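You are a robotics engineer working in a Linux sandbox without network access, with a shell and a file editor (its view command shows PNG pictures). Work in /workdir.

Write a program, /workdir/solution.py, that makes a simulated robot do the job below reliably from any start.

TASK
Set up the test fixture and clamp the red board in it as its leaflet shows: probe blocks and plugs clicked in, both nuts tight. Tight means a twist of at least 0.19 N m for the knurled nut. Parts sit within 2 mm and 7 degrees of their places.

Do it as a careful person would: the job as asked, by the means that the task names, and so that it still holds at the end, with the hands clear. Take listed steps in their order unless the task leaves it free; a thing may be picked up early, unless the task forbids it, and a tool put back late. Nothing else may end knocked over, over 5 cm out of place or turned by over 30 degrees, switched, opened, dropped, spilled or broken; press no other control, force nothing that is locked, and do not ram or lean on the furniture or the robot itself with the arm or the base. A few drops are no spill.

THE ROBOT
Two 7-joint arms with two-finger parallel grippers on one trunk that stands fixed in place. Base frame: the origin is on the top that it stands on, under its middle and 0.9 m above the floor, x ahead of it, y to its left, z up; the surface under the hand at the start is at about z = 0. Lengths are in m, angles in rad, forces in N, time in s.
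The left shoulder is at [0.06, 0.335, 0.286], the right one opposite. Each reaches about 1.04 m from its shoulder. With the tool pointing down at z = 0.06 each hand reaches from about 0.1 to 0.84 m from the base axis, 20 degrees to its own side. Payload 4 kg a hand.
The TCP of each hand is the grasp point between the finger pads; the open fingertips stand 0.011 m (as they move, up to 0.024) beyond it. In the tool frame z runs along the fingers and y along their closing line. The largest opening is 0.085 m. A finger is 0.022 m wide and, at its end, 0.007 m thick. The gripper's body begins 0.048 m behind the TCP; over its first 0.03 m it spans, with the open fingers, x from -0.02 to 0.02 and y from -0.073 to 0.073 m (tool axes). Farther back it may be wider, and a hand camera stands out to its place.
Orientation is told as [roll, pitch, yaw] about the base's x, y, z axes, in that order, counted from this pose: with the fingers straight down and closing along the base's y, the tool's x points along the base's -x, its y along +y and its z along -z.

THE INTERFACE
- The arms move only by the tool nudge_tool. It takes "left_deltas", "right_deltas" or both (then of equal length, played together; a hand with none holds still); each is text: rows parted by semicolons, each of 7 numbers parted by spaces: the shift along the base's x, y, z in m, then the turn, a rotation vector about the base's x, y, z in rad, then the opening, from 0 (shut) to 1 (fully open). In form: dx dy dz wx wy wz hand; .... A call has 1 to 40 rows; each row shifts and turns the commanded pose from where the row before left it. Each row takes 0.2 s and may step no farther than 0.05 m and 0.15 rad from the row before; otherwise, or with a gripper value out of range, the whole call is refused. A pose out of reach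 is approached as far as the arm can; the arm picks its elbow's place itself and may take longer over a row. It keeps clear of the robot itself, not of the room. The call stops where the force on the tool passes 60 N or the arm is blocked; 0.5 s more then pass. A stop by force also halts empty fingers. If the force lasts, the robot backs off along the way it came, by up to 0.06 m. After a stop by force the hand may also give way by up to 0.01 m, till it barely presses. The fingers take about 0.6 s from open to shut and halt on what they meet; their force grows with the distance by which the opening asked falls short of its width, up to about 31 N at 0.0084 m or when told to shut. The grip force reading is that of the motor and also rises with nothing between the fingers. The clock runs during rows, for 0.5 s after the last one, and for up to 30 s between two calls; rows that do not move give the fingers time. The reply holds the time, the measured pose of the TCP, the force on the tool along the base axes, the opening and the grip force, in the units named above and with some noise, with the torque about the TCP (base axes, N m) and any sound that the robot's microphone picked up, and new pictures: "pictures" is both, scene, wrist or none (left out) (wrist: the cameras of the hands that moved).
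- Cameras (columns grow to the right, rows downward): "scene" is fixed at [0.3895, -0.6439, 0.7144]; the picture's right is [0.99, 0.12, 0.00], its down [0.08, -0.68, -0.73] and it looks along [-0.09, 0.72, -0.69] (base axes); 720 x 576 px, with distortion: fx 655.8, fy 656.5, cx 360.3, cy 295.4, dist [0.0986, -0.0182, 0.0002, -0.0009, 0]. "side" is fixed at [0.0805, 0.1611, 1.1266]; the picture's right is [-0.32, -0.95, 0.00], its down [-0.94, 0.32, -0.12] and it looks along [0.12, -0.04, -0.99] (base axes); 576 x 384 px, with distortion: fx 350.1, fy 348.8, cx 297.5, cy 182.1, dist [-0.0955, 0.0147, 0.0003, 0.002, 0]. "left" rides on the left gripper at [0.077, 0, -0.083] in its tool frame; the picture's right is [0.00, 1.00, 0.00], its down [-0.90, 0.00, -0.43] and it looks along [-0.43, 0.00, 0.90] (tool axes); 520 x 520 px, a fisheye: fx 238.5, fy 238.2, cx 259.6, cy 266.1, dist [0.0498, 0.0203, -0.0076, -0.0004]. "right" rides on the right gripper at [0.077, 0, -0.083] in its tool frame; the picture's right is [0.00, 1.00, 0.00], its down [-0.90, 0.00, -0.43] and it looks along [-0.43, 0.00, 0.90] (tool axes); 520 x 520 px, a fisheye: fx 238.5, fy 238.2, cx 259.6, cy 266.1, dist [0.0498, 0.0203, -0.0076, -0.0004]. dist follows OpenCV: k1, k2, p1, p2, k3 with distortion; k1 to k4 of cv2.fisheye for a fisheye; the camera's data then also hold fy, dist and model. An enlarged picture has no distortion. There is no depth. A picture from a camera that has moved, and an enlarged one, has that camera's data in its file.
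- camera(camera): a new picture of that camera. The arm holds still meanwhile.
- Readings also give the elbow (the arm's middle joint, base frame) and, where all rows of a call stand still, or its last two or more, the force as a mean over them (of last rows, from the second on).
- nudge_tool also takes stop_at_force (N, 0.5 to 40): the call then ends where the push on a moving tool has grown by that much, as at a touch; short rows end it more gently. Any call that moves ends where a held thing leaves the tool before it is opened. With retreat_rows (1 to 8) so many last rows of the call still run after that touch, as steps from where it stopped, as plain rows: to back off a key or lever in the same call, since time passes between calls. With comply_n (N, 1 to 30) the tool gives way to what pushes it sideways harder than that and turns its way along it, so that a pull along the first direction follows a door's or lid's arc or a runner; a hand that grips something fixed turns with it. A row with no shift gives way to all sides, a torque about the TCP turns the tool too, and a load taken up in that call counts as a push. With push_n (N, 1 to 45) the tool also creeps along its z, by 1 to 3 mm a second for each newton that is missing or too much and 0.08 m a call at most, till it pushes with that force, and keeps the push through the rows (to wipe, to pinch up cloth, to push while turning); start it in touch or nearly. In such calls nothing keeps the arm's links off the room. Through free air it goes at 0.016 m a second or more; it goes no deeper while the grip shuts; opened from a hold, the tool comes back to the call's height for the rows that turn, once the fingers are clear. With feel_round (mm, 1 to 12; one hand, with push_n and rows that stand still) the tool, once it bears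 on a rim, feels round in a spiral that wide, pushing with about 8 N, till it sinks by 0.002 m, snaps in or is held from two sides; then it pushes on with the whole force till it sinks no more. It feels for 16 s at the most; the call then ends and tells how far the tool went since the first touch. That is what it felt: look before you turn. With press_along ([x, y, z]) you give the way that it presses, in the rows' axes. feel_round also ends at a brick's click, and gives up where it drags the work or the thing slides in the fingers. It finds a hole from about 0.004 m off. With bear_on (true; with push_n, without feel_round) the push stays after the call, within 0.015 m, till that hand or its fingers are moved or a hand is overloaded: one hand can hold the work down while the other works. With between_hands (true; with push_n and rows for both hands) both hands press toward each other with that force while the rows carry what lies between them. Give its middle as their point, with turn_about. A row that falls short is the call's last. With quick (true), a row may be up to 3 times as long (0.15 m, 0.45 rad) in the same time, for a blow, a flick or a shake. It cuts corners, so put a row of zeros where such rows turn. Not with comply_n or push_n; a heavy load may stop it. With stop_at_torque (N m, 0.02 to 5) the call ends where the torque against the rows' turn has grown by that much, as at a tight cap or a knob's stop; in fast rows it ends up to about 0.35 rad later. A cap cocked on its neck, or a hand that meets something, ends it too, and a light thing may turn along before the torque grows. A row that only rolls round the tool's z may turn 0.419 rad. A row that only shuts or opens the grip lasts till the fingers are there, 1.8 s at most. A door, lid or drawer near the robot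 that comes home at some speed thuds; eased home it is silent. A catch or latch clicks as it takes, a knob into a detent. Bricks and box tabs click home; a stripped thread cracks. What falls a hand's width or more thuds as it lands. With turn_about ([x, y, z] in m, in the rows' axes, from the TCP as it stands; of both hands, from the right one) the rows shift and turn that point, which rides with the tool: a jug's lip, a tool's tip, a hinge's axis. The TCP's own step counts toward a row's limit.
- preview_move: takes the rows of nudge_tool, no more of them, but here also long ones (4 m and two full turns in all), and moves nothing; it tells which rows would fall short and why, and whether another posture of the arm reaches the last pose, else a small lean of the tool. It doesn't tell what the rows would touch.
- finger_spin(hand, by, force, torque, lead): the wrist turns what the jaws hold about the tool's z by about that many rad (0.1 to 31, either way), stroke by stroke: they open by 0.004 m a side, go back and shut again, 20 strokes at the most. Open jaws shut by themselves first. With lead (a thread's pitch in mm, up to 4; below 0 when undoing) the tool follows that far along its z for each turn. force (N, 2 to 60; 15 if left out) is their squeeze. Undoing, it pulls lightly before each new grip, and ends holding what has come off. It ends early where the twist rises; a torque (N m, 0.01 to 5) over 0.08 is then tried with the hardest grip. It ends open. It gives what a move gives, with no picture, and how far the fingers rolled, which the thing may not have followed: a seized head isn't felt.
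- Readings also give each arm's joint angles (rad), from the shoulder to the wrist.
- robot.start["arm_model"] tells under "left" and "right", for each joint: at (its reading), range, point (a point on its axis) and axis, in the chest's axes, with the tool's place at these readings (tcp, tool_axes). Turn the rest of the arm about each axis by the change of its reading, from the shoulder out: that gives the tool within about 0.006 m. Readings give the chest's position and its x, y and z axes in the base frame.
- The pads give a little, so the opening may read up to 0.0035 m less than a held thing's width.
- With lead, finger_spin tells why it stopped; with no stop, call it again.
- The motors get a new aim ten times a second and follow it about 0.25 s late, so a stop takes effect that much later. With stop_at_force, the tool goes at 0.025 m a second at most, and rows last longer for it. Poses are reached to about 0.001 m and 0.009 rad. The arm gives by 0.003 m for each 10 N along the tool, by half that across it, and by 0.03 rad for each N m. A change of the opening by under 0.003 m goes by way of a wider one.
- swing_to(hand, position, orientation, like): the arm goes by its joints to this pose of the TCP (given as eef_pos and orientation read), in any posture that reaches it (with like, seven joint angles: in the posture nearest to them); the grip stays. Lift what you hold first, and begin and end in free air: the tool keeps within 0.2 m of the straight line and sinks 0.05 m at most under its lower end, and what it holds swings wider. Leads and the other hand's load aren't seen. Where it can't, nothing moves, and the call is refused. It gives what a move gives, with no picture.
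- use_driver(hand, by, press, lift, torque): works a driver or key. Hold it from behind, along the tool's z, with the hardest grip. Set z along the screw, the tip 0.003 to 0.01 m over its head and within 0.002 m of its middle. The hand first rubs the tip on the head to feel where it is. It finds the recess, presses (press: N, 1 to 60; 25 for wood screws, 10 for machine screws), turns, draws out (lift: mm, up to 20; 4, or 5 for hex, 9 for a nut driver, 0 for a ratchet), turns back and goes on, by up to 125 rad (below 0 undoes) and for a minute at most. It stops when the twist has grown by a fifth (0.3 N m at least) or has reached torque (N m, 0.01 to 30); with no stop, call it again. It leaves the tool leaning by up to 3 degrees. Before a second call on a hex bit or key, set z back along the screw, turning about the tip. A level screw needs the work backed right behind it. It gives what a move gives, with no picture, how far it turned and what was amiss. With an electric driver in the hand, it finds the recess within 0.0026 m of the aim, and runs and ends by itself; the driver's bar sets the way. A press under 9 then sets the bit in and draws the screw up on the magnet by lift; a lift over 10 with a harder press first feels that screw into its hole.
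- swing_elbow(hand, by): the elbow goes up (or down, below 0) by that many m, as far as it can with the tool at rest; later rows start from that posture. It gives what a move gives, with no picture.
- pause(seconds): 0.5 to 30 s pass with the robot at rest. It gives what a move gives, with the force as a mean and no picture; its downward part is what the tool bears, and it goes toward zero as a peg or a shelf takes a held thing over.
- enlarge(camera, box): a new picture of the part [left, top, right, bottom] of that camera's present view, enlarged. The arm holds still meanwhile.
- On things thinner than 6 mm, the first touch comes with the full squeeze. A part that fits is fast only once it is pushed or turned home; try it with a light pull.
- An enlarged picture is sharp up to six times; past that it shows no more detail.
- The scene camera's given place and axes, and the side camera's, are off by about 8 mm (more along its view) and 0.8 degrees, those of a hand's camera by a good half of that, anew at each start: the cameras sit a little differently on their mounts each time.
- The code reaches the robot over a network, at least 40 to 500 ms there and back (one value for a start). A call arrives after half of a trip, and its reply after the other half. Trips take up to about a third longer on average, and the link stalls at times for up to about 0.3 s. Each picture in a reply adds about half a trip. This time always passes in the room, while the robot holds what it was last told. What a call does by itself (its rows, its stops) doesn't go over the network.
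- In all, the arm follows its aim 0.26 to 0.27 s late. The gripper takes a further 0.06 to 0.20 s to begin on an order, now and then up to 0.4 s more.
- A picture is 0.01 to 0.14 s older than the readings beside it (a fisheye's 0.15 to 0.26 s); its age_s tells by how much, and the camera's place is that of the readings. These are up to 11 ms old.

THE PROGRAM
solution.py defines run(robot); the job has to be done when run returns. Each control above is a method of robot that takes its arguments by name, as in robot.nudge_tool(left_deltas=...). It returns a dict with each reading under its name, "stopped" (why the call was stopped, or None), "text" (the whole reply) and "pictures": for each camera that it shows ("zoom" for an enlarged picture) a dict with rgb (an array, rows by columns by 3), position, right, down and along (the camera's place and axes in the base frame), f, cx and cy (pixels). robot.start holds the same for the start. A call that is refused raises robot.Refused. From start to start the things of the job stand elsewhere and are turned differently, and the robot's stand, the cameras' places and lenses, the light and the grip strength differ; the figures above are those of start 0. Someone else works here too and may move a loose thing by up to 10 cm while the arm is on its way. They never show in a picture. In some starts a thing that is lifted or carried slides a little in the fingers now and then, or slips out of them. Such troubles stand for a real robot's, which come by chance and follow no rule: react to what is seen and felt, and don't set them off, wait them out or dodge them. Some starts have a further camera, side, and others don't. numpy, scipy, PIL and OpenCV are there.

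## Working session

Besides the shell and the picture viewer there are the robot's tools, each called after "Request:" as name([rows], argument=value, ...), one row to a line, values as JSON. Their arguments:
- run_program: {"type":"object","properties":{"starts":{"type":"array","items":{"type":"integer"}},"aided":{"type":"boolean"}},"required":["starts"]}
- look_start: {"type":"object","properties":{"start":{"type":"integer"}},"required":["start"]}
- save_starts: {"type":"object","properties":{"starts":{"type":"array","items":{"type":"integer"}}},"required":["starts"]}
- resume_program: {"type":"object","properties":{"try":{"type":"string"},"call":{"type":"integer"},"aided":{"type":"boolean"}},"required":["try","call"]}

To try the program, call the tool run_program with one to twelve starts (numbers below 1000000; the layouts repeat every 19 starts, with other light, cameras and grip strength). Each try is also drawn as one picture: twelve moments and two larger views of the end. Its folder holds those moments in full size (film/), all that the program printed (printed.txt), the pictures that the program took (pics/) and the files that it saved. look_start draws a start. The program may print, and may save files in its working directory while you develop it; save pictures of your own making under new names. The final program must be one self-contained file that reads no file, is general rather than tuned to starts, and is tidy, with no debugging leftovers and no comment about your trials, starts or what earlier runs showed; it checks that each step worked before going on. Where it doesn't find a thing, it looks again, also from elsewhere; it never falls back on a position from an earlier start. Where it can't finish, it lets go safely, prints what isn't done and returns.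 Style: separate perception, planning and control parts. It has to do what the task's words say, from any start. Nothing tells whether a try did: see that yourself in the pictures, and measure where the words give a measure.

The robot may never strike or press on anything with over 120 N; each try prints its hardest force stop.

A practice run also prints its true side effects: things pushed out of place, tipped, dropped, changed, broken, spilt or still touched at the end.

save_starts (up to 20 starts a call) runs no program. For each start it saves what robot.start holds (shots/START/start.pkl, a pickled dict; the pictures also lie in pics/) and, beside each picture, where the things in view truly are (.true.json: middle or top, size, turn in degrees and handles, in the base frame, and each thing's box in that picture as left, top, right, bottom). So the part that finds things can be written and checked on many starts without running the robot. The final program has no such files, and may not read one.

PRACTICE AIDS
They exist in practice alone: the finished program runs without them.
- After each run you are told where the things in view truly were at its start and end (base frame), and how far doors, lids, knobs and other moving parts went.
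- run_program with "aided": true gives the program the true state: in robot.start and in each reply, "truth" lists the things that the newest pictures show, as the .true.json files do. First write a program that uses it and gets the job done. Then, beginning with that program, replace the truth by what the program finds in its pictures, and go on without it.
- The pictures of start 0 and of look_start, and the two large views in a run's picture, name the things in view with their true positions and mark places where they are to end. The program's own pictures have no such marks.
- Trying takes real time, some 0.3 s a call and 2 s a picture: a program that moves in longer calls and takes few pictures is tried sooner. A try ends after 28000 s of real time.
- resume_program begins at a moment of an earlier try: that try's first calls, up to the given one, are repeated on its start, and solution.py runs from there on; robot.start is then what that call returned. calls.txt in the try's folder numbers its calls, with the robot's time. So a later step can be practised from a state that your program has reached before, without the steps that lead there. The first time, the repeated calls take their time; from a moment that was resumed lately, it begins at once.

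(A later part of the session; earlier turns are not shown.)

```bash
cd /workdir && cat src/d_find.py src/d_search.py
```

```text
# ======================================================================================================================
# Perception: measuring the fixture and the parts
# ======================================================================================================================

LIKELY, SURE = 0.27, 0.5


class Chart:
    """A grid of places on the bench between two corners: its rows follow x and its columns y."""

    def __init__(self, low, high, pitch):
        self.low, self.high, self.pitch = np.array(low[:2]), np.array(high[:2]), pitch
        self.shape = tuple(((self.high - self.low) / pitch).astype(int) + 1)

    def places(self, cells, level=0.0):
        flat = self.low + np.asarray(cells) * self.pitch
        return np.concatenate([flat, np.full_like(flat[..., :1], level)], -1)

    def points(self, level=0.0):
        return self.places(np.moveaxis(np.indices(self.shape), 0, -1), level)

    def raised(self, image, eye, level):
        """An image of the chart as seen from the eye, redrawn for things at this level."""
        scale, foot = eye[2] / (eye[2] - level), (eye[:2] - self.low) / self.pitch
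        warp = np.c_[scale * np.eye(2), (1 - scale) * foot[::-1]]
        return cv2.warpAffine(image, warp, self.shape[::-1], flags=cv2.INTER_LINEAR | cv2.WARP_INVERSE_MAP)


def matches(hsv, colour):
    hue, tolerance, *limits = COLOURS[colour]
    within = (hsv[..., 1:] >= limits[::2]) & (hsv[..., 1:] <= limits[1::2])
    return within.all(-1) & (np.abs((hsv[..., 0] - hue + 180) % 360 - 180) <= tolerance)


def spot_fixture(views):
    """The fixture's rough pose, from the colours of its deck and its ledge, and how well they match."""
    chart = Chart((0, -0.7), (0.8, 0.95), 5 * MM)
    patch = Chart((-0.14, -0.14), (0.1401, 0.1401), chart.pitch).points()
    best = Fit(np.eye(4))
    for view in views:
        points = chart.points(0.03)
        hsv, shown = view.colours(points), view.shows(points)
        deck, ledge = ((matches(hsv, colour) & shown).astype(np.float32) for colour in ("deck", "ledge"))
        for yaw in np.radians(np.arange(0, 360, 6)):
            x, y, _ = np.moveaxis(patch @ turn(yaw * Z), -1, 0)
            on_deck, on_ledge = (abs(x) < 0.107) & (abs(y - 0.018) < 0.058), (abs(x) < 0.11) & (abs(y + 0.063) < 0.022)
            score = (cv2.filter2D(deck, -1, (on_deck - 0.5 * ~on_deck) / on_deck.sum())
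                     + cv2.filter2D(ledge, -1, on_ledge / on_ledge.sum())) / 2
            if score.max() > best.score:
                best = Fit(frame(chart.places(np.unravel_index(score.argmax(), score.shape)), turn(yaw * Z)), score.max())
    return best


def around(shape, pose, margin):
    """The corners of a level box that holds the shape with this margin."""
    points = apply(pose, shape.hull)
    return np.array(list(itertools.product(*zip(points.min(0) - margin * (X + Y), points.max(0) + margin * (X + Y)))))


def sought(views, shape, pose, steps, grain, yaws=(0,)):
    """The pose, turned by one of the yaws and shifted by one of the steps, in which the shape matches the views best."""
    poses = [nudged(shape, pose, np.r_[0, 0, 0, 0, 0, yaw]) for yaw in yaws]
    scores = np.array([slide(views, shape, turned, steps, grain) for turned in poses])
    best, step = np.unravel_index(scores.argmax(), scores.shape)
    return shifted(poses[best], steps[step])


def overhead(wide, tiles, chart):
    """One view, as of a camera that looks straight down on the chart, from the enlarged tiles of a wide picture.

    Each tile has its own exposure, which is matched to that of the wide picture.
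    """
    eye, size = wide.eye, chart.shape[::-1]
    total, weights = np.zeros((*chart.shape, 3), np.float32), np.zeros(chart.shape, np.float32)
    corners = np.array([(0.2, 0.2), (0.2, 0.8), (0.8, 0.8), (0.8, 0.2)], np.float32) * len(wide.rgb)
    spots = np.moveaxis(np.mgrid[10:len(wide.rgb):8, 10:len(wide.rgb):8], 0, -1).astype(float)
    ramp = np.minimum(np.arange(len(wide.rgb)), np.arange(len(wide.rgb))[::-1]).clip(0, 25).astype(np.float32)
    for tile in tiles:
        own, seen = tile.sample(tile.rgb, spots) + 1.0, wide.sample(wide.rgb, wide.project(eye + tile.rays(spots))) + 1.0
        bright = (seen.min(-1) >= np.percentile(seen.min(-1), 60)) & (seen.max(-1) > 0.4 * wide.white.max())
        gain = np.median((seen / own)[bright], axis=0) if bright.any() else np.ones(3)
        cells = (tile.on_level(corners, 0)[:, :2] - chart.low) / chart.pitch
        warp = cv2.getPerspectiveTransform(corners, cells[:, ::-1].astype(np.float32))
        weight = cv2.warpPerspective(np.minimum.outer(ramp, ramp), warp, size)
        total += cv2.warpPerspective(tile.rgb * gain.astype(np.float32), warp, size) * weight[..., None]
        weights += weight
    cy, cx = (eye[:2] - chart.low) / chart.pitch
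    picture = {"position": eye, "right": Y, "down": X, "along": -Z, "f": eye[2] / chart.pitch, "cx": cx, "cy": cy,
               "rgb": (total / (weights[..., None] + 1e-6)).clip(0, 255).astype(np.uint8)}
    return View(picture, cover=wide.cover, white=wide.white, filled=weights > 4)


def fit_fixture(views, pose, reach):
    """The fixture's pose on the bench: near the given one or, if it fits much better there, anywhere within reach."""
    freedom = np.array([0.002, 0.002, 0.12 * MM, 0.0005, 0.0005, 0.004 + reach])
    near = refine(views, FIXTURE, pose, freedom, 3 * MM)
    if near.score > SURE + 0.1:
        return near
    far = refine(views, FIXTURE, sought(views, FIXTURE, pose, grid(reach, reach / 8), reach / 8), freedom, 3 * MM)
    return far if far.score > near.score + 0.08 else near


def calibrate(groups, fixture):
    """From one group of views of the fixture for each camera: how the cameras sit on their mounts, the fixture's pose,
    and how many of the views showed it."""
    def unpack(values):
        mounts = [frame(v[:3] * 4 * MM, turn(v[3:] * 0.007)) for v in values[3:].reshape(-1, 6)]
        return mounts, levelled(fixture @ frame([*values[:2] * 0.02, 0], turn(Z * values[2] * 0.1)))

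    def misses(values):
        mounts, pose = unpack(values)
        return np.concatenate([values] + [o.moved(o.view.pose @ inverse(o.view.given @ mounts[k]) @ pose) * weight
                                          for k, o, weight in seen])

    values = np.zeros(3 + 6 * len(groups))
    for reach in (20 * MM, 6 * MM):
        (mounts, pose), seen = unpack(values), []
        for k, view in [(k, view) for k, group in enumerate(groups) for view in group]:
            view.pose = view.given @ mounts[k]
            start = sought([view], FIXTURE, pose, grid(reach, reach / 8), reach / 8, np.arange(-2, 3) * reach)
            fit = refine([view], FIXTURE, start, np.array([0.005, 0.005, 0.005, 0.01, 0.01, 0.03]), 4 * MM)
            if fit.score > 0.5 and fit.count > 0.4 * len(FIXTURE.points):
                outline = Outline(view, FIXTURE, fit.pose)
                seen.append((k, outline, view.pixel_size(pose[:3, 3]) / (0.3 * MM) * np.sqrt(6 / len(outline.points))))
        values = least_squares(misses, values, loss="soft_l1", f_scale=2).x
    return (*unpack(values), len(seen))


def fit_loose(views, kind, pose, reach):
    """The pose of a loose part, starting within reach of the given one.  It is taken to lie flat if that fits as well."""
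    shape, spin = kind.shape, 0 if kind.round else 0.1
    start = sought(views, shape, pose, grid(reach, 1 * MM), 1 * MM) if reach else pose
    if kind.large:
        start = refine(views, shape, start, np.array([0.005, 0.005, 0.008, 0.15, 0.15, 0.1]), 8 * MM).pose
    free = refine(views, shape, start, np.array([0.003, 0.003, 0.003, 0.1, 0.1, spin]), 2.5 * MM, pose[:3, :3])
    up = free.pose[2, :3]
    rest = unit(up * [1, 1, 0]) if kind.round and abs(up[2]) < 0.7 else np.sign(up) * (np.abs(up) == np.abs(up).max())
    level = min((0, LEDGE * MM, DECK * MM), key=lambda height: abs(height - kind.level(free.pose)))
    flat = shape.resting(free.pose[:3, :3] @ turn_onto(rest, up), *apply(free.pose, shape.middle)[:2], level)
    borne = not level or abs(distance_from(views[-1].cover + [(BENCH, np.eye(4))], apply(flat, shape.hull)).min()) < 1.5 * MM
    if borne and gap(flat, free.pose)[0] < 4 * MM:
        flat = refine(views, shape, flat, np.array([0.002, 0.002, 0.001, 0, 0, 0.05 if rest[2] < 0.7 else spin]), 1.5 * MM)
        if flat.score > free.score - 0.08:
            return Fit(shifted(flat.pose, (level - kind.level(flat.pose)) * Z), flat.score, flat.count)
    return free


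def lies_flat(kind, pose):
    """Whether a part rests squarely on the bench itself."""
    up = np.abs(pose[2, :3])
    return (up.max() > 0.999 or kind.round and up[2] < 0.02) and kind.level(pose) < 1 * MM


def colour_share(views, kind, colour, pose):
    """How much of a part at this pose has the colour."""
    foot, top, length, width = np.array(kind.hold) * MM
    inside = np.array(list(itertools.product((-0.28, 0, 0.28), repeat=3)))
    points = inside * [0.17, 0.09, 0] + 3 * MM * Z if kind is BOARD else kind.core + inside * [length, width, top - foot]
    points = apply(pose, points)
    found = [matches(view.colours(points), colour)[view.shows(points)] for view in views]
    return np.concatenate([[False], *found]).mean()


def placings(views, kind, rotation, seed, grain, count):
    """The (score, pose) pairs, well apart, in which a part with this rotation matches the views best near the seed."""
    pose = frame(seed - rotation @ kind.core, rotation)
    level = kind.level(pose)
    levels = (0, TRAY * MM) if level < 0.02 else (0, level - 3 * MM, level + 3 * MM)
    flat = grid(7 * grain, grain)
    steps = np.vstack([flat + (other - level) * Z for other in levels])
    scores = slide(views[:3], kind.shape, pose, steps, grain) * (1 - 0.1 * (length_of(steps[:, :2]) / (7 * grain)) ** 2)
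    for _ in range(count):
        best = scores.argmax()
        yield scores[best], shifted(pose, steps[best])
        scores[length_of(steps[:, :2] - steps[best, :2]) < 3 * grain] = 0


def recognise(views, kind, colour, seed):
    """The best fit of a part near the seed, in any of the ways in which it can lie.  Its colour counts in its score."""
    grain, spin = (3 * MM, np.pi / 24) if kind.large else (1.6 * MM, np.pi / 10)
    best = Fit(np.eye(4))
    for way in ("standing", "lying", "leaning"):
        if way == "leaning":
            rotations = [pose[:3, :3] @ turn(0.25 * side * axis) for side in SIDES for axis in (X, Y) if best.score > 0.2
                         for pose in (best.pose, best.pose @ frame(rotation=turn(np.pi * Z)))[:1 + (kind.yaws == 1)]]
        else:
            rotations = [turn(yaw * Z) @ rest for rest in (kind.rests if way == "lying" else [np.eye(3)])
                         for yaw in np.arange(0, 6.28 / (kind.yaws if abs(rest[2, 2]) > 0.5 else 1), spin)]
        trials = [trial for rotation in rotations
                  for trial in placings(views, kind, rotation, seed, grain, 3 if len(rotations) < 3 else 1)]
        for score, pose in sorted(trials, key=lambda trial: -trial[0])[:3]:
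            share = 0.5 + 0.5 * min(1, colour_share(views, kind, colour, pose) / 0.6)
            if 1.4 * score * share > max(best.score, LIKELY):
                fit = fit_loose(views, kind, pose, 0)
                best = max(best, Fit(fit.pose, fit.score * share, fit.count), key=lambda f: f.score)
        if best.score > (SURE if way == "standing" else (SURE + LIKELY) / 2):
            break
    return best


def fit_tumbled(views, kind, seed):
    """The best fit of a part that may lie at any angle near the seed, but not inside the things that cover the views."""
    grain, spin, lowest = (3 * MM, 0.17, 0.6) if kind.large else (1.8 * MM, 0.35, -1)
    heights = np.linspace(lowest, 1, 160 if kind.round else 25 if kind.large else 70)
    axes = [turn(2.4 * k * Z) @ [np.sqrt(1 - z * z), 0, z] for k, z in enumerate(heights)]
    solids = views[-1].cover + [(BENCH, np.eye(4))]
    steps = np.vstack([grid(6 * grain, grain) + 1.5 * k * grain * Z for k in range(-3, 4)])
    free, trials = distance_from(solids, seed + steps) > 4 * MM, []
    for axis, yaw in itertools.product(axes, np.arange(0, 6.28 / kind.yaws, spin)):
        rotation = turn_onto(Z, axis) @ turn(yaw * Z)
        pose = frame(seed - rotation @ kind.core, rotation)
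        scores = slide(views, kind.shape, pose, steps, grain) * free
        trials.append((scores.max(), shifted(pose, steps[scores.argmax()])))
    trials = [pose for _, pose in sorted(trials, key=lambda trial: -trial[0])
              if distance_from(solids, apply(pose, kind.shape.hull)).min() > -3 * grain]
    fits = [fit_loose(views, kind, pose, 0) for pose in trials[:20]]
    most = max([fit.count for fit in fits], default=0)
    return max(fits, key=lambda fit: fit.score * min(fit.count, 0.8 * most), default=Fit(np.eye(4)))


def confirm(views, kind, colour, pose):
    """The fit of a part in close views, where it is thought to have this pose.

    It may lie otherwise, or the other way round.  The score is nil if the last view shows that it has gone.
    """
    best = fit_loose(views, kind, pose, 8 * MM)
    if best.score < SURE:
        best = max(best, recognise(views, kind, colour, apply(pose, kind.core)), key=lambda fit: fit.score)
    if best.score < kind.fair + 0.05 * (not lies_flat(kind, best.pose)):
        other = fit_tumbled(views, kind, apply(pose, kind.core))
        if other.score > max(best.score + 0.05, kind.fair):
            best = other
    turned = kind.reversed(best.pose)
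    for start in (turned, shifted(turned, (kind.level(best.pose) - kind.level(turned)) * Z)):
        other = fit_loose(views, kind, start, 0)
        if other.outdoes(best):
            best = other
    latest = refine(views[-1:], kind.shape, best.pose, np.array([0.001, 0.001, 0, 0, 0, 0]), 2.5 * MM)
    if latest.score < LIKELY or COLOURS[colour][2] > 0.2 and colour_share(views[-1:], kind, colour, best.pose) < 0.2:
        best.score = 0.0
    return best


def fit_instead(views, kind, colour, supposed, fit):
    """The fit of a look-alike, if the views show it rather than the supposed kind of part with this fit; or else None.

    A pin differs from a post by no more than its tip, so that decides between the two.
    """
    starts = fit.pose, recognise(views, kind, colour, apply(fit.pose, kind.core)).pose
    other = max((fit_loose(views, kind, start, 0) for start in starts), key=lambda each: each.score)
    if {kind, supposed} != {PIN, POST} or gap(other.pose, fit.pose)[0] > 4 * MM:
        return other if other.outdoes(fit) else None
    tip = max((rate([view.behind(POST.shape, pose @ frame(-0.8 * MM * Z)) for view in views], PIN_TIP, pose)
               for pose in (fit.pose, other.pose)), key=lambda each: each.score)
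    return other if tip.count > 25 and (tip.score > 0.45 if kind is PIN else tip.score < 0.25) else None


def fit_held(view, kind, pose, tool):
    """The pose of a held part, which is thought to have this one.  It can have shifted or turned between the pads.

    One view hardly tells how far it is along the line of sight: a large shift is rather taken for a slide downward.
    """
    def merit(fit):
        moved = apply(fit.pose, kind.core) - apply(pose, kind.core)
        doubt = min(0.2, 60 * length_of(moved[:2])) + 12 * abs(moved[2]) + 1.2 * gap(fit.pose, pose)[1]
        return fit.score * min(fit.count, near.count) * (1 - doubt)

    level = unit(tool[:3, 1] * [1, 1, 0])
    axes = np.array([np.cross(level, Z), level, Z]).T
    freedom = np.array([0.002, 0.001, 0.0001, 0.003, 0.03 if kind.large else 0.008, 0.004])
    near = refine([view], kind.shape, pose, freedom, 2.5 * MM, axes)
    if near.score > SURE + 0.05 and gap(near.pose, pose)[0] < 2 * MM:
        return near
    swings = [frame(tool[:3, 3], turn(level * swing)) @ shifted(pose, -tool[:3, 3]) for swing in np.arange(-3, 4) * 0.1]
    slides = np.outer(np.arange(-12, 13) * MM, axes[:, 0]), np.outer(np.arange(16) * MM, -Z)
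    starts = [sought([view], kind.shape, swung, steps, 1 * MM) for swung in swings for steps in slides]
    return max(near, *(refine([view], kind.shape, start, freedom, 2.5 * MM, axes) for start in starts), key=merit)


def fit_seated(views, kind, seat):
    """The fit of a part that is to be in its seat, with no score if it stands the other way round.

    It keeps the seat's height: standing too high shows as standing beside.
    """
    freedom = np.array([0.001, 0.001, 0, 0.003, 0.003, 0 if kind.round else 0.005])
    fit, other = (refine(views, kind.shape, pose, freedom, 2.5 * MM) for pose in (seat, kind.reversed(seat)))
    return Fit(fit.pose) if other.outdoes(fit) else fit


# ======================================================================================================================
# Perception: searching the bench
# ======================================================================================================================

def find_furnishings(views, middle, fixture):
    """The things that stand round the fixture, as (shape, pose) pairs."""
    found = [(FIXTURE, fixture)]
    for shape, place, stance, reach in FURNISHINGS:
        start, steps = frame(apply(middle, place), stance), grid(reach, 0.006)
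        steps = steps[distance_from(found, apply(start, shape.middle) + steps) > 0.4 * np.ptp(shape.hull, axis=0)[:2].min()]
        start = sought(views, shape, start, steps, 0.006, np.arange(-9, 10) * 0.05 if shape is not SPOOL else [0])
        fit = refine(views, shape, start, np.array([0.01, 0.01, 0.001, 0.002, 0.01, 0.05]), 0.01)
        if fit.score > LIKELY:
            found.append((shape, fit.pose))
    return found[1:] + [(LEAFLET_STAND, pose) for shape, pose in found if shape is LEAFLET]


# The order of the search: large and plainly coloured things first, so that their details are not taken for parts.
FAMILIES = [[(BOARD, "red")], [(PLATE, "dark")], [(PLUG, "purple")], [(BLOCK, "red")], [(BLOCK, "blue")],
            [(BLOCK, "orange")], [(BLOCK, "yellow"), (NUT, "yellow")], [(SLEEVE, "black")],
            [(PIN, "steel"), (POST, "white")], [(PLUG, "white")]]
PALE = FAMILIES[-2] + FAMILIES[-1]


def patchiness(mask, blur):
    """How much each place of the mask is the middle of a patch of this size, rather than of a line or a wide field."""
    smooth = cv2.GaussianBlur(mask, (0, 0), blur)
    xx, xy, yy = (cv2.Sobel(smooth, -1, *order, scale=-blur ** 2 / 4) for order in ((2, 0), (1, 1), (0, 2)))
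    return (xx + yy - np.hypot(xx - yy, 2 * xy)).clip(0)


@dataclass
class Sighting:
    belief: float
    sort: tuple
    pose: np.ndarray


class Search:
    """Overhead views of a chart, searched for parts among the known things.  At the doubts none was found before."""

    LEVELS = np.array([6, 12, 18, 24, 30, 37, 44, 52, 62, 75, 90]) * MM

    def __init__(self, views, chart, known, doubts):
        self.views, self.chart = views, Chart(chart.low, chart.high, 3 * chart.pitch)
        self.known, self.doubts = list(known), doubts
        self.layers, points, rough = [], self.chart.points(), self.chart.points()[::3, ::3]
        for view in views:
            view.cover += [(shape, pose) for shape, pose in known if shape is LEAFLET_STAND]
            weight = np.clip((0.72 - np.linalg.norm(rough - view.eye, axis=-1)) / 0.25, 0, 1) * view.shows(rough, 2 * MM)
            weight = cv2.erode(cv2.resize(weight.astype(np.float32), self.chart.shape[::-1]), np.ones((5, 5)))
            grey = cv2.GaussianBlur(np.log(view.rgb.mean(2, dtype=np.float32) + 25), (0, 0), 1.2)
            sharp = np.clip((np.abs(cv2.Laplacian(grey, -1)) - 0.003) / 0.005, 0, 1)
            hsv = view.colours(points)
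            bench = cv2.blur(matches(hsv, "pale").astype(np.float32), (21, 21))
            self.layers.append((view.eye, hsv, cv2.blur(sharp, (3, 3))[::3, ::3].copy(), bench, weight))
            view.cover += known

    def seeds(self, colour, size):
        """The (vote, point) pairs, best first, at which the views agree on a patch of this colour and about this radius.

        Pale things are told from the pale bench by their sharp edges, and the plate's dark handle by the pane round it.
        """
        window = np.ones([2 * int(size / self.chart.pitch) + 1] * 2)
        totals = np.zeros((len(self.LEVELS), *self.chart.shape, 2), np.float32)
        for eye, hsv, sharp, bench, weight in self.layers:
            mask = matches(hsv, colour).astype(np.float32)
            if colour == "pale":
                mask = np.maximum(sharp * cv2.erode(mask, np.ones((3, 3))), mask * (bench < 0.4))
            else:
                mask = cv2.morphologyEx(mask, cv2.MORPH_CLOSE, window[:len(window) // 2, :len(window) // 2])
            patches = patchiness(mask * (weight > 0), 0.75 * size / self.chart.pitch)
            ground = cv2.blur(matches(hsv, "pane").astype(np.float32), (31, 31)) if colour == "dark" else bench
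            layer = np.dstack([patches * (0.3 + 0.7 * ground) * weight, weight])
            for total, level in zip(totals, self.LEVELS):
                total += self.chart.raised(layer, eye, level)
        votes = totals[..., 0] / (totals[..., 1] + 0.5) * (1 - 5 * self.LEVELS[:, None, None])
        best, levels = votes.max(0), self.LEVELS[votes.argmax(0)]
        peaks = zip(*np.nonzero((best >= cv2.dilate(best, window)) & (best > 0.012)))
        return [(best[cell], self.chart.places(cell, levels[cell])) for cell in sorted(peaks, key=lambda cell: -best[cell])]

    def nearest(self, point, radius):
        """The views that show the point best, cut down to its surroundings."""
        views = [view for view in self.views if view.shows(point + 8 * MM * Z + grid(0.01, 0.01)).mean() > 0.6]
        return [view.around(point, radius) for view in sorted(views, key=lambda view: np.linalg.norm(view.eye - point))[:4]]

    def credit(self, fit, kind):
        """How far a fit is believed: less if it is mostly hidden, not upright, sunk in, afloat, or in doubt."""
        core, hull = apply(fit.pose, kind.core), apply(fit.pose, kind.shape.hull)
        support = min(hull[:, 2].min(), distance_from(self.known, hull).min())
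        flaws = (0.04 * (tilt(fit.pose) > 0.1) + 0.08 * (support < -3.5 * MM) + 0.2 * (support > 6 * MM)
                 + 0.1 * sum(length_of(core - doubt) < 0.012 for doubt in self.doubts))
        return (fit.score * min(1, fit.count / len(kind.shape.points)) - flaws) * (distance_from(self.known, core) > 1 * MM)

    def is_free(self, seed):
        """Whether a part can be at the seed: not in a known thing, nor over a spool, whose label looks like a part."""
        return all(distance_from([(shape, pose)], seed * [1, 1, shape is not SPOOL]) > 4 * MM
                   for shape, pose in self.known if shape not in (LARGE_TRAY, SMALL_TRAY))

    def on_top(self, seed):
        """The seed of a wide patch, whose level is hard to tell, raised out of the known things."""
        return next((point for point in seed + np.outer(np.arange(20) * 4 * MM, Z)
                     if distance_from(self.known, point + grid(0.015, 0.015)).min() > 4 * MM), seed)

    def sight(self, family, count):
        """Sightings of a family of look-alikes at the best seeds, until so many are found."""
        kind, colour = family[0]
        size = {BOARD: 0.055, PLATE: 0.018, PLUG: 0.015, BLOCK: 0.012}.get(kind, 0.009)
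        seeds = self.seeds("pale" if family[0] in PALE else colour, size)
        if kind is BOARD:
            seeds = [(vote, self.on_top(seed)) for vote, seed in seeds]
        likely, sure, least_vote = 0, 0, 0
        for vote, seed in itertools.islice(((vote, seed) for vote, seed in seeds if self.is_free(seed)), 7 + 3 * count):
            if sure >= count or likely >= count and vote < 0.5 * least_vote:
                break
            views = self.nearest(seed, 0.025 + kind.shape.reach)
            fit, sort = max(((recognise(views, *sort, seed), sort) for sort in family), key=lambda pair: pair[0].score)
            if kind is BOARD and vote > 0.05 and fit.score < (LIKELY + SURE) / 2:
                fit = max(fit, fit_tumbled(views, kind, seed), key=lambda each: each.score)
            belief = self.credit(fit, sort[0])
            if belief > LIKELY:
                yield Sighting(belief, sort, fit.pose)
                likely, sure, least_vote = likely + 1, sure + (belief > SURE), vote
                self.known += [(sort[0].shape, fit.pose)] * int(belief > (LIKELY + SURE) / 2)

    def find(self, wanted):
        """Sightings of the wanted parts, best first."""
        sightings = []
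        for family in FAMILIES:
            sorts = [part.sort for part in wanted if part.sort in family]
            if sorts:
                sightings += self.sight([sort for sort in family if sort in sorts], len(sorts))
        return sorted(sightings, key=lambda sighting: -sighting.belief)
```

```bash
cd /workdir && sed -n 1,330p src/e_plan.py
```

```text
# ======================================================================================================================
# Planning: the arm's reach, room for the hand, grips and routes
# ======================================================================================================================

UPPER_ARM, FOREARM, HAND = 0.4208, 0.3143, 0.3095
FULL_OPENING, HALF_PAD = 0.085, 0.011
PLAY_TO_TAKE, PLAY_TO_LEAVE = 9 * MM, 5 * MM
HOVER, STANDOFF, LOOKOUT = 0.05, 0.012, 0.3
ROW_SHIFT, ROW_TURN = 0.04, 0.13
# Costs of plans, in which a handy grip with ample room costs next to nothing.
QUARTER_TURN, NO_WAY = 3.7, 14
TOOL_DOWN = np.diag([1.0, -1.0, -1.0])
CAMERA = frame([0.077, 0, -0.083], turn(-0.4462 * Y) @ turn(Z * np.pi / 2))
# The part of the bench that is surveyed, about the fixture's y.  The room beyond it is taken to be occupied.
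WORK_AREA = np.array([(-0.07, -0.48, 0), (0.66, 0.48, 0)])
BEYOND = Shape(boxes=[(700, 950 * a, 0, 400, 1000, 600) for a in SIDES] + [(1000, 0, 0, 400, 440, 2400)], pitch=5000)
MAST = Shape(rounds=[(0, 0, 0, 110, 72), (-30, 0, 0, 800, 45)], pitch=50)
OWN_BASE, OTHER_BASE = (Shape(rounds=[(0, 0, 0, 220, 48), (0, 0, 220, top, 62)], pitch=50) for top in (340, 450))
LINKS = [Shape(rounds=[(0, 0, -50, length / MM + 50, 55)], pitch=50) for length in (UPPER_ARM, FOREARM, HAND)]
HAND_BULK = Shape(rounds=[(0, 0, -170, 25, 105)], pitch=50)
# The robot refuses to bring these balls, which fill the fully open gripper, into the columns of its trunk and arms.
GUARD = np.array([(0, 43, 1, 15), (0, -43, 1, 15), (0, 58, -45, 17), (0, -58, -45, 17), (0, 0, -88, 52)]) * MM
COLUMNS = np.array([(0, 0, 45), (65, 333, 53), (65, -333, 53)]) * MM


def fingertip(width):
    """How far the fingertips stand beyond the TCP at this opening."""
    return np.sqrt(0.0575 ** 2 - (width / 2 - 0.0055) ** 2) - 0.033


def fingers(width):
    """The pieces of the gripper that stand in its own camera's view, in the tool's frame."""
    half, tip = width / 2 / MM, fingertip(width) / MM
    return Shape(boxes=[(0, 0, -100, -48, 42, 150)]
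                 + [(0, a * (half + 6.5), tip - 43, tip, 22.5, 13.5) for a in SIDES]
                 + [(0, a * (half + 20), -70, tip - 37, 40, 39) for a in SIDES], pitch=50)


OPEN_FINGERS = fingers(FULL_OPENING)


def hand_balls(width, held=None):
    """Balls that fill the hand and what it holds, in the tool's frame: rows of x, y, z, radius and the wanted margin."""
    half, tip = width / 2 / MM, fingertip(width) / MM
    balls = [(0, 0, -68, 22, 12), (-38, 0, -97, 19, 15), (52, 0, -100, 19, 15), (83, 0, -97, 22, 15)]
    balls += [(0, 0, z, 40, 18) for z in (-125, -165, -205)] + [(0, 0, z, 53, 20) for z in (-260, -310)]
    for a in SIDES:
        balls += [(x, a * (half + 3.5), tip - back, 3.5, 1.5) for x in (-7.5, 0, 7.5) for back in (3.5, 10)]
        balls += [(x, a * (half + 6.5), tip - back, 6.5, 3) for x in (-5, 5) for back in (12, 20, 28, 36)]
        balls += [(x, a * (half + 18), tip - 50, 13, 5) for x in (-4, 4)]
        balls += [(0, a * (half / 2 + 35), -52, 18, 10), (0, a * 48, -77, 21, 12), (60, a * 26, -150, 23, 15)]
    balls = np.array(balls) * MM
    if held is None:
        return balls
    shape, in_hand = held
    points = apply(in_hand, shape.points[::max(1, len(shape.points) // 40)])
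    return np.vstack([balls, np.c_[points, np.tile([0, 0.015], (len(points), 1))]])


def carried(poses, points):
    """The points of the tool's frame at each of the poses."""
    return points @ poses[:, :3, :3].transpose(0, 2, 1) + poses[:, None, :3, 3]


def room(solids, centres, radii, margins):
    """The least clearance of each set of balls from the solids, as a share of the wanted margin."""
    clearance = np.full(centres.shape[:-1], np.inf)
    for shape, pose in solids:
        near = np.linalg.norm(centres - apply(pose, shape.middle), axis=-1) < shape.reach + radii + 3 * margins
        if near.any():
            distance = shape.distance(apply(inverse(pose), centres[near])) - np.broadcast_to(radii, near.shape)[near]
            clearance[near] = np.minimum(clearance[near], distance)
    return (clearance / margins).min(-1)


class Arm:
    """An arm with its elbow up.  Its state is its wrist's pan, radius and height, and the tool's lean (two) and spin."""

    # The hard and the comfortable range of the upper arm's lift, the elbow's bend and the wrist's twist, bend and roll.
    LIMITS = np.array([(0.04, 0.25, 1.6, 2.0), (0.22, 0.55, 2.3, 2.48), (-2.0, -1.3, 1.3, 2.0), (0.12, 0.4, 1.75, 1.98),
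                       (-2.9, -2.5, 2.5, 2.9)]).T

    def __init__(self, shoulder):
        self.shoulder, self.outward = shoulder, np.sign(shoulder[1])

    def joints(self, poses):
        """The pan, and the five angles that LIMITS lists, for each of the poses."""
        wrist = poses[:, :3, 3] - HAND * poses[:, :3, 2] - self.shoulder
        pan = heading(wrist)
        bend = np.arccos(np.clip(((wrist ** 2).sum(1) - UPPER_ARM ** 2 - FOREARM ** 2) / (2 * UPPER_ARM * FOREARM), -1, 1))
        lift = (np.arctan2(np.hypot(wrist[:, 0], wrist[:, 1]), wrist[:, 2])
                - np.arctan2(FOREARM * np.sin(bend), UPPER_ARM + FOREARM * np.cos(bend)))
        tool = Rotation.from_euler("ZY", np.c_[pan, lift + bend]).inv().as_matrix() @ poses[:, :3, :3]
        return pan, np.c_[lift, bend, heading(tool[:, :, 2]), np.arccos(np.clip(tool[:, 2, 2], -1, 1)),
                          np.arctan2(-tool[:, 2, 1], tool[:, 2, 0])]

    def strain(self, poses):
        """How far the joints leave their comfortable range, or the arm nears the robot's body: 1 is the limit."""
        pan, angles = self.joints(poses)
        lowest, low, high, highest = self.LIMITS
        gaps = length_of(carried(poses, GUARD[:, :3])[..., None, :2] - COLUMNS[:, :2]) - COLUMNS[:, 2] - GUARD[:, 3:]
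        return np.c_[(low - angles) / (low - lowest), (angles - high) / (highest - high),
                     (-self.outward * pan - 1.4) / 0.3, 1.4 - 100 * gaps.min((1, 2))].clip(0).max(1)

    def elbows(self, poses):
        pan, angles = self.joints(poses)
        lift = angles[:, 0]
        return self.shoulder + UPPER_ARM * np.c_[np.sin(lift) * np.cos(pan), np.sin(lift) * np.sin(pan), np.cos(lift)]

    def solids(self, pose, elbow=None):
        """This arm as an obstacle to the other one."""
        elbow = self.elbows(pose[None])[0] if elbow is None else elbow
        points = [self.shoulder, elbow, apply(pose, -HAND * Z), pose[:3, 3]]
        return [(HAND_BULK, pose)] + [(link, frame(a, turn_onto(Z, unit(b - a))))
                                      for link, a, b in zip(LINKS, points, points[1:])]

    def room(self, poses, balls, solids):
        elbows, wrists = self.elbows(poses)[:, None], carried(poses, -HAND * Z[None])
        shares = np.array([0.25, 0.5, 0.75])[:, None]
        links = np.hstack([elbows + shares * 0.7 * (self.shoulder - elbows), elbows, elbows + shares * (wrists - elbows)])
        sizes = np.vstack([balls[:, 3:], np.tile([0.055, 0.05], (links.shape[1], 1))])
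        return room(solids, np.hstack([carried(poses, balls[:, :3]), links]), *sizes.T)

    def cost(self, poses, balls, solids):
        """The cost of standing at each of the poses: infinite where the arm cannot or the hand has no room."""
        strain = self.strain(poses)
        cost = np.where(strain < 1, strain ** 2, np.inf)
        if (strain < 1).any():
            free = self.room(poses[strain < 1], balls, solids)
            cost[strain < 1] += np.where(free > 0.15, 2 * (1 - free).clip(0) ** 2, np.inf)
        return cost

    def state(self, pose):
        wrist = apply(pose, -HAND * Z) - self.shoulder
        rotation = turn(-heading(wrist) * Z) @ pose[:3, :3]
        lean, (_, _, twist, _, roll) = turn_onto(-Z, rotation[:, 2]), self.joints(pose[None])[1][0]
        spin = np.unwrap([-twist - roll, heading(lean.T @ rotation[:, 0])])[1]
        return np.r_[heading(wrist), np.hypot(*wrist[:2]), wrist[2], turn_vector(lean)[:2], spin]

    def poses(self, states):
        pan, radius, height, lean_x, lean_y, spin = states.T
        poses = np.tile(np.eye(4), (len(states), 1, 1))
        poses[:, :3, :3] = (Rotation.from_rotvec(np.outer(pan, Z)) * Rotation.from_rotvec(np.c_[lean_x, lean_y, 0 * pan])
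                            * Rotation.from_rotvec(np.outer(spin, Z))).as_matrix() @ TOOL_DOWN
        poses[:, :3, 3] = self.shoulder + np.c_[radius * np.cos(pan), radius * np.sin(pan), height] + HAND * poses[:, :3, 2]
        return poses

    def aloft(self, pans, radii, spins):
        """Poses with the tool pointing down, high enough to clear all that stands on the bench.  Pans count outward."""
        return self.poses(np.array([(self.outward * pan, radius, LOOKOUT + HAND - self.shoulder[2], 0, 0, spin)
                                    for pan, radius, spin in itertools.product(pans, radii, spins)]))

    def parks(self, solids):
        """The poses in which the arm can wait, from inside to as far out as the solids let it swing."""
        poses = self.aloft(np.arange(-1.2, 1.6, 0.1), [0.41], (-1.6, 0, 1.6))
        free = (self.room(poses, hand_balls(FULL_OPENING), solids) > 1).reshape(-1, 3)
        free[0] = True
        return poses[(free & np.minimum.accumulate(free.any(1))[:, None]).ravel()]

    def path(self, stops):
        """Poses one row apart through the states.  The upper arm leans no less on the way than at its ends."""
        stops = np.array(stops)
        states = np.vstack([np.linspace(a, b, 25) for a, b in zip(stops, stops[1:])])
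        lift = min(self.LIMITS[1, 0], *self.joints(self.poses(stops[[0, -1]]))[1][:, 0])
        farthest = max(0.715, *np.hypot(*stops[[0, -1], 1:3].T))
        rise = states[:, 2] - UPPER_ARM * np.cos(lift)
        states[:, 1] = np.clip(states[:, 1], UPPER_ARM * np.sin(lift) + np.sqrt((FOREARM ** 2 - rise ** 2).clip(0)),
                               np.sqrt(farthest ** 2 - states[:, 2] ** 2))
        poses = self.poses(states)
        shifts = np.linalg.norm(np.diff(poses[:, :3, 3], axis=0), axis=1)
        turns = Rotation.from_matrix(poses[1:, :3, :3] @ poses[:-1, :3, :3].transpose(0, 2, 1)).magnitude()
        rows = np.r_[0, np.cumsum(np.maximum(shifts / ROW_SHIFT, turns / ROW_TURN) + 1e-9)]
        marks = np.linspace(0, rows[-1], int(rows[-1]) + 2)[1:]
        return self.poses(np.array([np.interp(marks, rows, column) for column in states.T]).T)

    def ascent(self, pose, rise, righting):
        """States that lead straight up from the pose, and take back that share of the tool's lean on the way."""
        lean = righting * turn_vector(turn_onto(pose[:3, 2], -Z))
        return [self.state(frame(pose[:3, 3] + share * rise * Z, turn(share ** 2 * lean) @ pose[:3, :3]))
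                for share in np.linspace(0, 1, 4 if righting else 2)]

    def routes(self, start, goal, rises, swerve, righting):
        """Ways up, across and down, at several heights.  They rise by the given amounts at least."""
        for height, inward in itertools.product((0, 0.1, 0.135, 0.17, 0.21, 0.27, 0.32), (False, True)):
            up, down = (self.ascent(pose, max(rise, height - pose[2, 3]), righting)
                        for pose, rise in zip((start, goal), rises))
            ends = np.array([up[-1], down[-1]])
            ends[:, 1] = 0.42 if inward else ends[:, 1]
            yield self.path([*up, ends[0], ends.mean(0) + swerve * np.eye(6)[0], ends[1], *down[::-1]])

    def route(self, start, goal, balls, solids):
        """The cheapest way from the start to the goal, or None.  Close to them it may be as tight as it is there.

        If need be, the tool is righted for the crossing, and the crossing bends inward or to one side.
        """
        best, least, limit = None, np.inf, 0.1 + max(1, self.strain(start[None])[0])
        balls = np.c_[balls[:, :4], balls[:, 4].clip(0.025)]
        tight = np.array([self.room(np.array([end, shifted(end, 0.015 * Z)]), balls, solids).min() for end in (start, goal)])
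        for swerve, righting in itertools.product((0, -0.3, 0.3), (0, 1, 0.5)):
            for poses in self.routes(start, goal, 0.025 * np.clip(1 - tight, 0, 1), swerve, righting):
                strain = self.strain(poses)
                cost = 0.03 * len(poses) + (strain ** 2).mean()
                if strain.max() < limit and cost < least:
                    checks = np.vstack([poses, (poses + np.vstack([start[None], poses[:-1]])) / 2])
                    away = length_of(checks[:, None, :2, 3] - [start[:2, 3], goal[:2, 3]])
                    needed = np.minimum((tight + 10 * away).min(1), np.clip(tight.min(), 0.05, 0.3)) - 0.05
                    free = self.room(checks, balls, solids)
                    cost += 3 * ((1 - free).clip(0) ** 2).sum()
                    if (free >= needed).all() and cost < least:
                        best, least = poses, cost
            if best is not None:
                break
        return best


def equals(kind, pose):
    """The poses in which a part of this kind lies as it does in the given one."""
    return np.array([pose @ frame(rotation=turn(Z * 2 * np.pi * k / kind.yaws)) for k in range(kind.yaws)])


def restings(kind, rotation, spot):
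    """The poses, a twelfth of a turn apart, in which a part with this tilt rests on a spot of the bench."""
    return np.array([kind.shape.resting(turn(Z * k * np.pi / 6) @ rotation, *spot) for k in range(12)])


@dataclass
class Grip:
    """The tool's pose in the part's frame, the width between the pads, the opening before, and how poor the grip is.

    short is how far above its seat the part has to be let go, because the fingers reach so far down on it.
    """
    tool: np.ndarray
    width: float
    opening: float
    cost: float
    short: float


def faces(kind, up, endwise, askew):
    """The ways to close on a part: the closing line, the thickness, points of the face that the pads meet, and a cost.

    endwise adds the ends of a lying part, and askew the ways across its corners.
    """
    foot, top, length, width = np.array(kind.hold) * MM
    if kind.round:
        ways = [(turn(Z * (heading(up) + k * np.pi / 12)) @ X, width, 0, 0) for k in range(24)]
    else:
        ways = [(a * Y, width, min(length, 16 * MM), 0) for a in SIDES]
        ways += [(a * X, length, min(width, 16 * MM), 0.3) for a in SIDES if kind is not PLATE]
    for closing, thickness, span, cost in ways:
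        yield closing, thickness, np.array([u * np.cross(Z, closing) + z * Z for z in np.linspace(foot, top, 9)
                                            for u in np.linspace(-span / 2, span / 2, 7)]), cost
    if endwise:
        for a in SIDES:
            yield a * Z, np.ptp(kind.shape.hull[:, 2]), kind.shape.middle + grid(3 * MM, 1.5 * MM), 0.5
    if askew and not kind.large:
        for k in range(24):
            closing = turn(up * k * np.pi / 12) @ turn_onto(Z, up) @ X
            spread = (kind.shape.hull - kind.core) @ closing
            middle = kind.core + closing * (spread.min() + spread.max()) / 2
            yield closing, np.ptp(spread), middle + grid(3 * MM, 1.5 * MM, np.cross(up, closing), up), 1.5


def pad_place(face, across, back, floors, offsets):
    """Where the fingertips cover most of the face and stay above the floors, which are (up, level) pairs.

    Returns the middle of the fingertips' edge and the share of the face that the pads cover.
    """
    tips = face.mean(0) + np.outer(offsets, across)
    depths = [(tips @ up - HALF_PAD * abs(across @ up) - level) / (back @ up) for up, level in floors]
    tips -= np.outer(np.min(depths, axis=0), back)
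    away = face - tips[:, None]
    shares = (np.clip((HALF_PAD - np.abs(away @ across)) / (3 * MM), 0, 1) * np.clip(away @ back / (3 * MM), 0, 1)).mean(1)
    best = np.argmax(shares - 4 * np.abs(offsets))
    return tips[best], shares[best]


def grips(kind, pose, goal, seating, cramped):
    """The grips by which a part can be taken from its pose and be seated, or else be laid down, as in the goal.

    For a cramped place there are also grips with less play, off the middle, high enough to clear a tray, and askew.
    """
    ups = pose[2, :3], goal[2, :3]
    short = 4 * MM if seating and kind in (PIN, POST) and ups[0][2] < 0.7 else 0
    floors = [(up, (kind.shape.hull @ up).min() + 1.2 * MM) for up in ups]
    if seating or ups[0][2] > 0.7:
        floors.append((Z, kind.floor * MM - short))
    centred = seating and kind is NUT
    manners = [(floors, np.zeros(1) if centred else np.arange(-5, 6) * 2 * MM)]
    if cramped:
        manners += [(floors, np.array([a * 6 * MM])) for a in SIDES if not centred]
        manners += [(floors + [(ups[0], (TRAY + 1.5) * MM - pose[2, 3])], manners[0][1])]
    endwise = kind.round and max(abs(up[2]) for up in ups) < 0.3
    for closing, thickness, face, cost in faces(kind, ups[0], endwise, cramped and not seating):
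        if abs(closing @ ups[0]) > (0.45 if abs(ups[0][2]) > 0.8 else 0.2) or abs(closing @ ups[1]) > 0.2:
            continue
        for lean in [0] if centred else np.radians(np.arange(-63, 64, 9)):
            back = turn(closing * lean) @ unit(ups[1] - (ups[1] @ closing) * closing)
            across, leans = np.cross(back, closing), np.arccos(np.clip([back @ up for up in ups], -1, 1))
            for manner in manners if leans.max() < 1.12 else []:
                tip, share = pad_place(face, across, back, *manner)
                tool = frame(tip + fingertip(thickness) * back, np.array([across, closing, -back]).T)
                flaws = cost + 0.6 * leans[0] ** 2 + 1.2 * leans[1] ** 2 + 2 * (1 - share) ** 2
                if share > 0.2:
                    yield Grip(tool, thickness, thickness + PLAY_TO_TAKE, flaws, short)
                if share > 0.2 and cramped:
                    yield Grip(tool, thickness, thickness + PLAY_TO_LEAVE, flaws + 0.4, short)


@dataclass
class Transfer:
    """How an arm takes a part from where it lies to a goal, which is its seat or else a place on the bench."""
    arm: Arm
    seating: bool
    grip: Grip
    pick: np.ndarray
    goal: np.ndarray
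    cost: float


def stop_cost(arm, poses, width, rise, solids):
    """The cost of coming down from the height rise to each of the poses, with the fingers opened to this width."""
    above = poses.copy()
    above[:, 2, 3] += rise
    strain = arm.strain(above)
    return arm.cost(poses, hand_balls(width), solids) + np.where(strain < 1, 0.5 * strain ** 2, np.inf)
```

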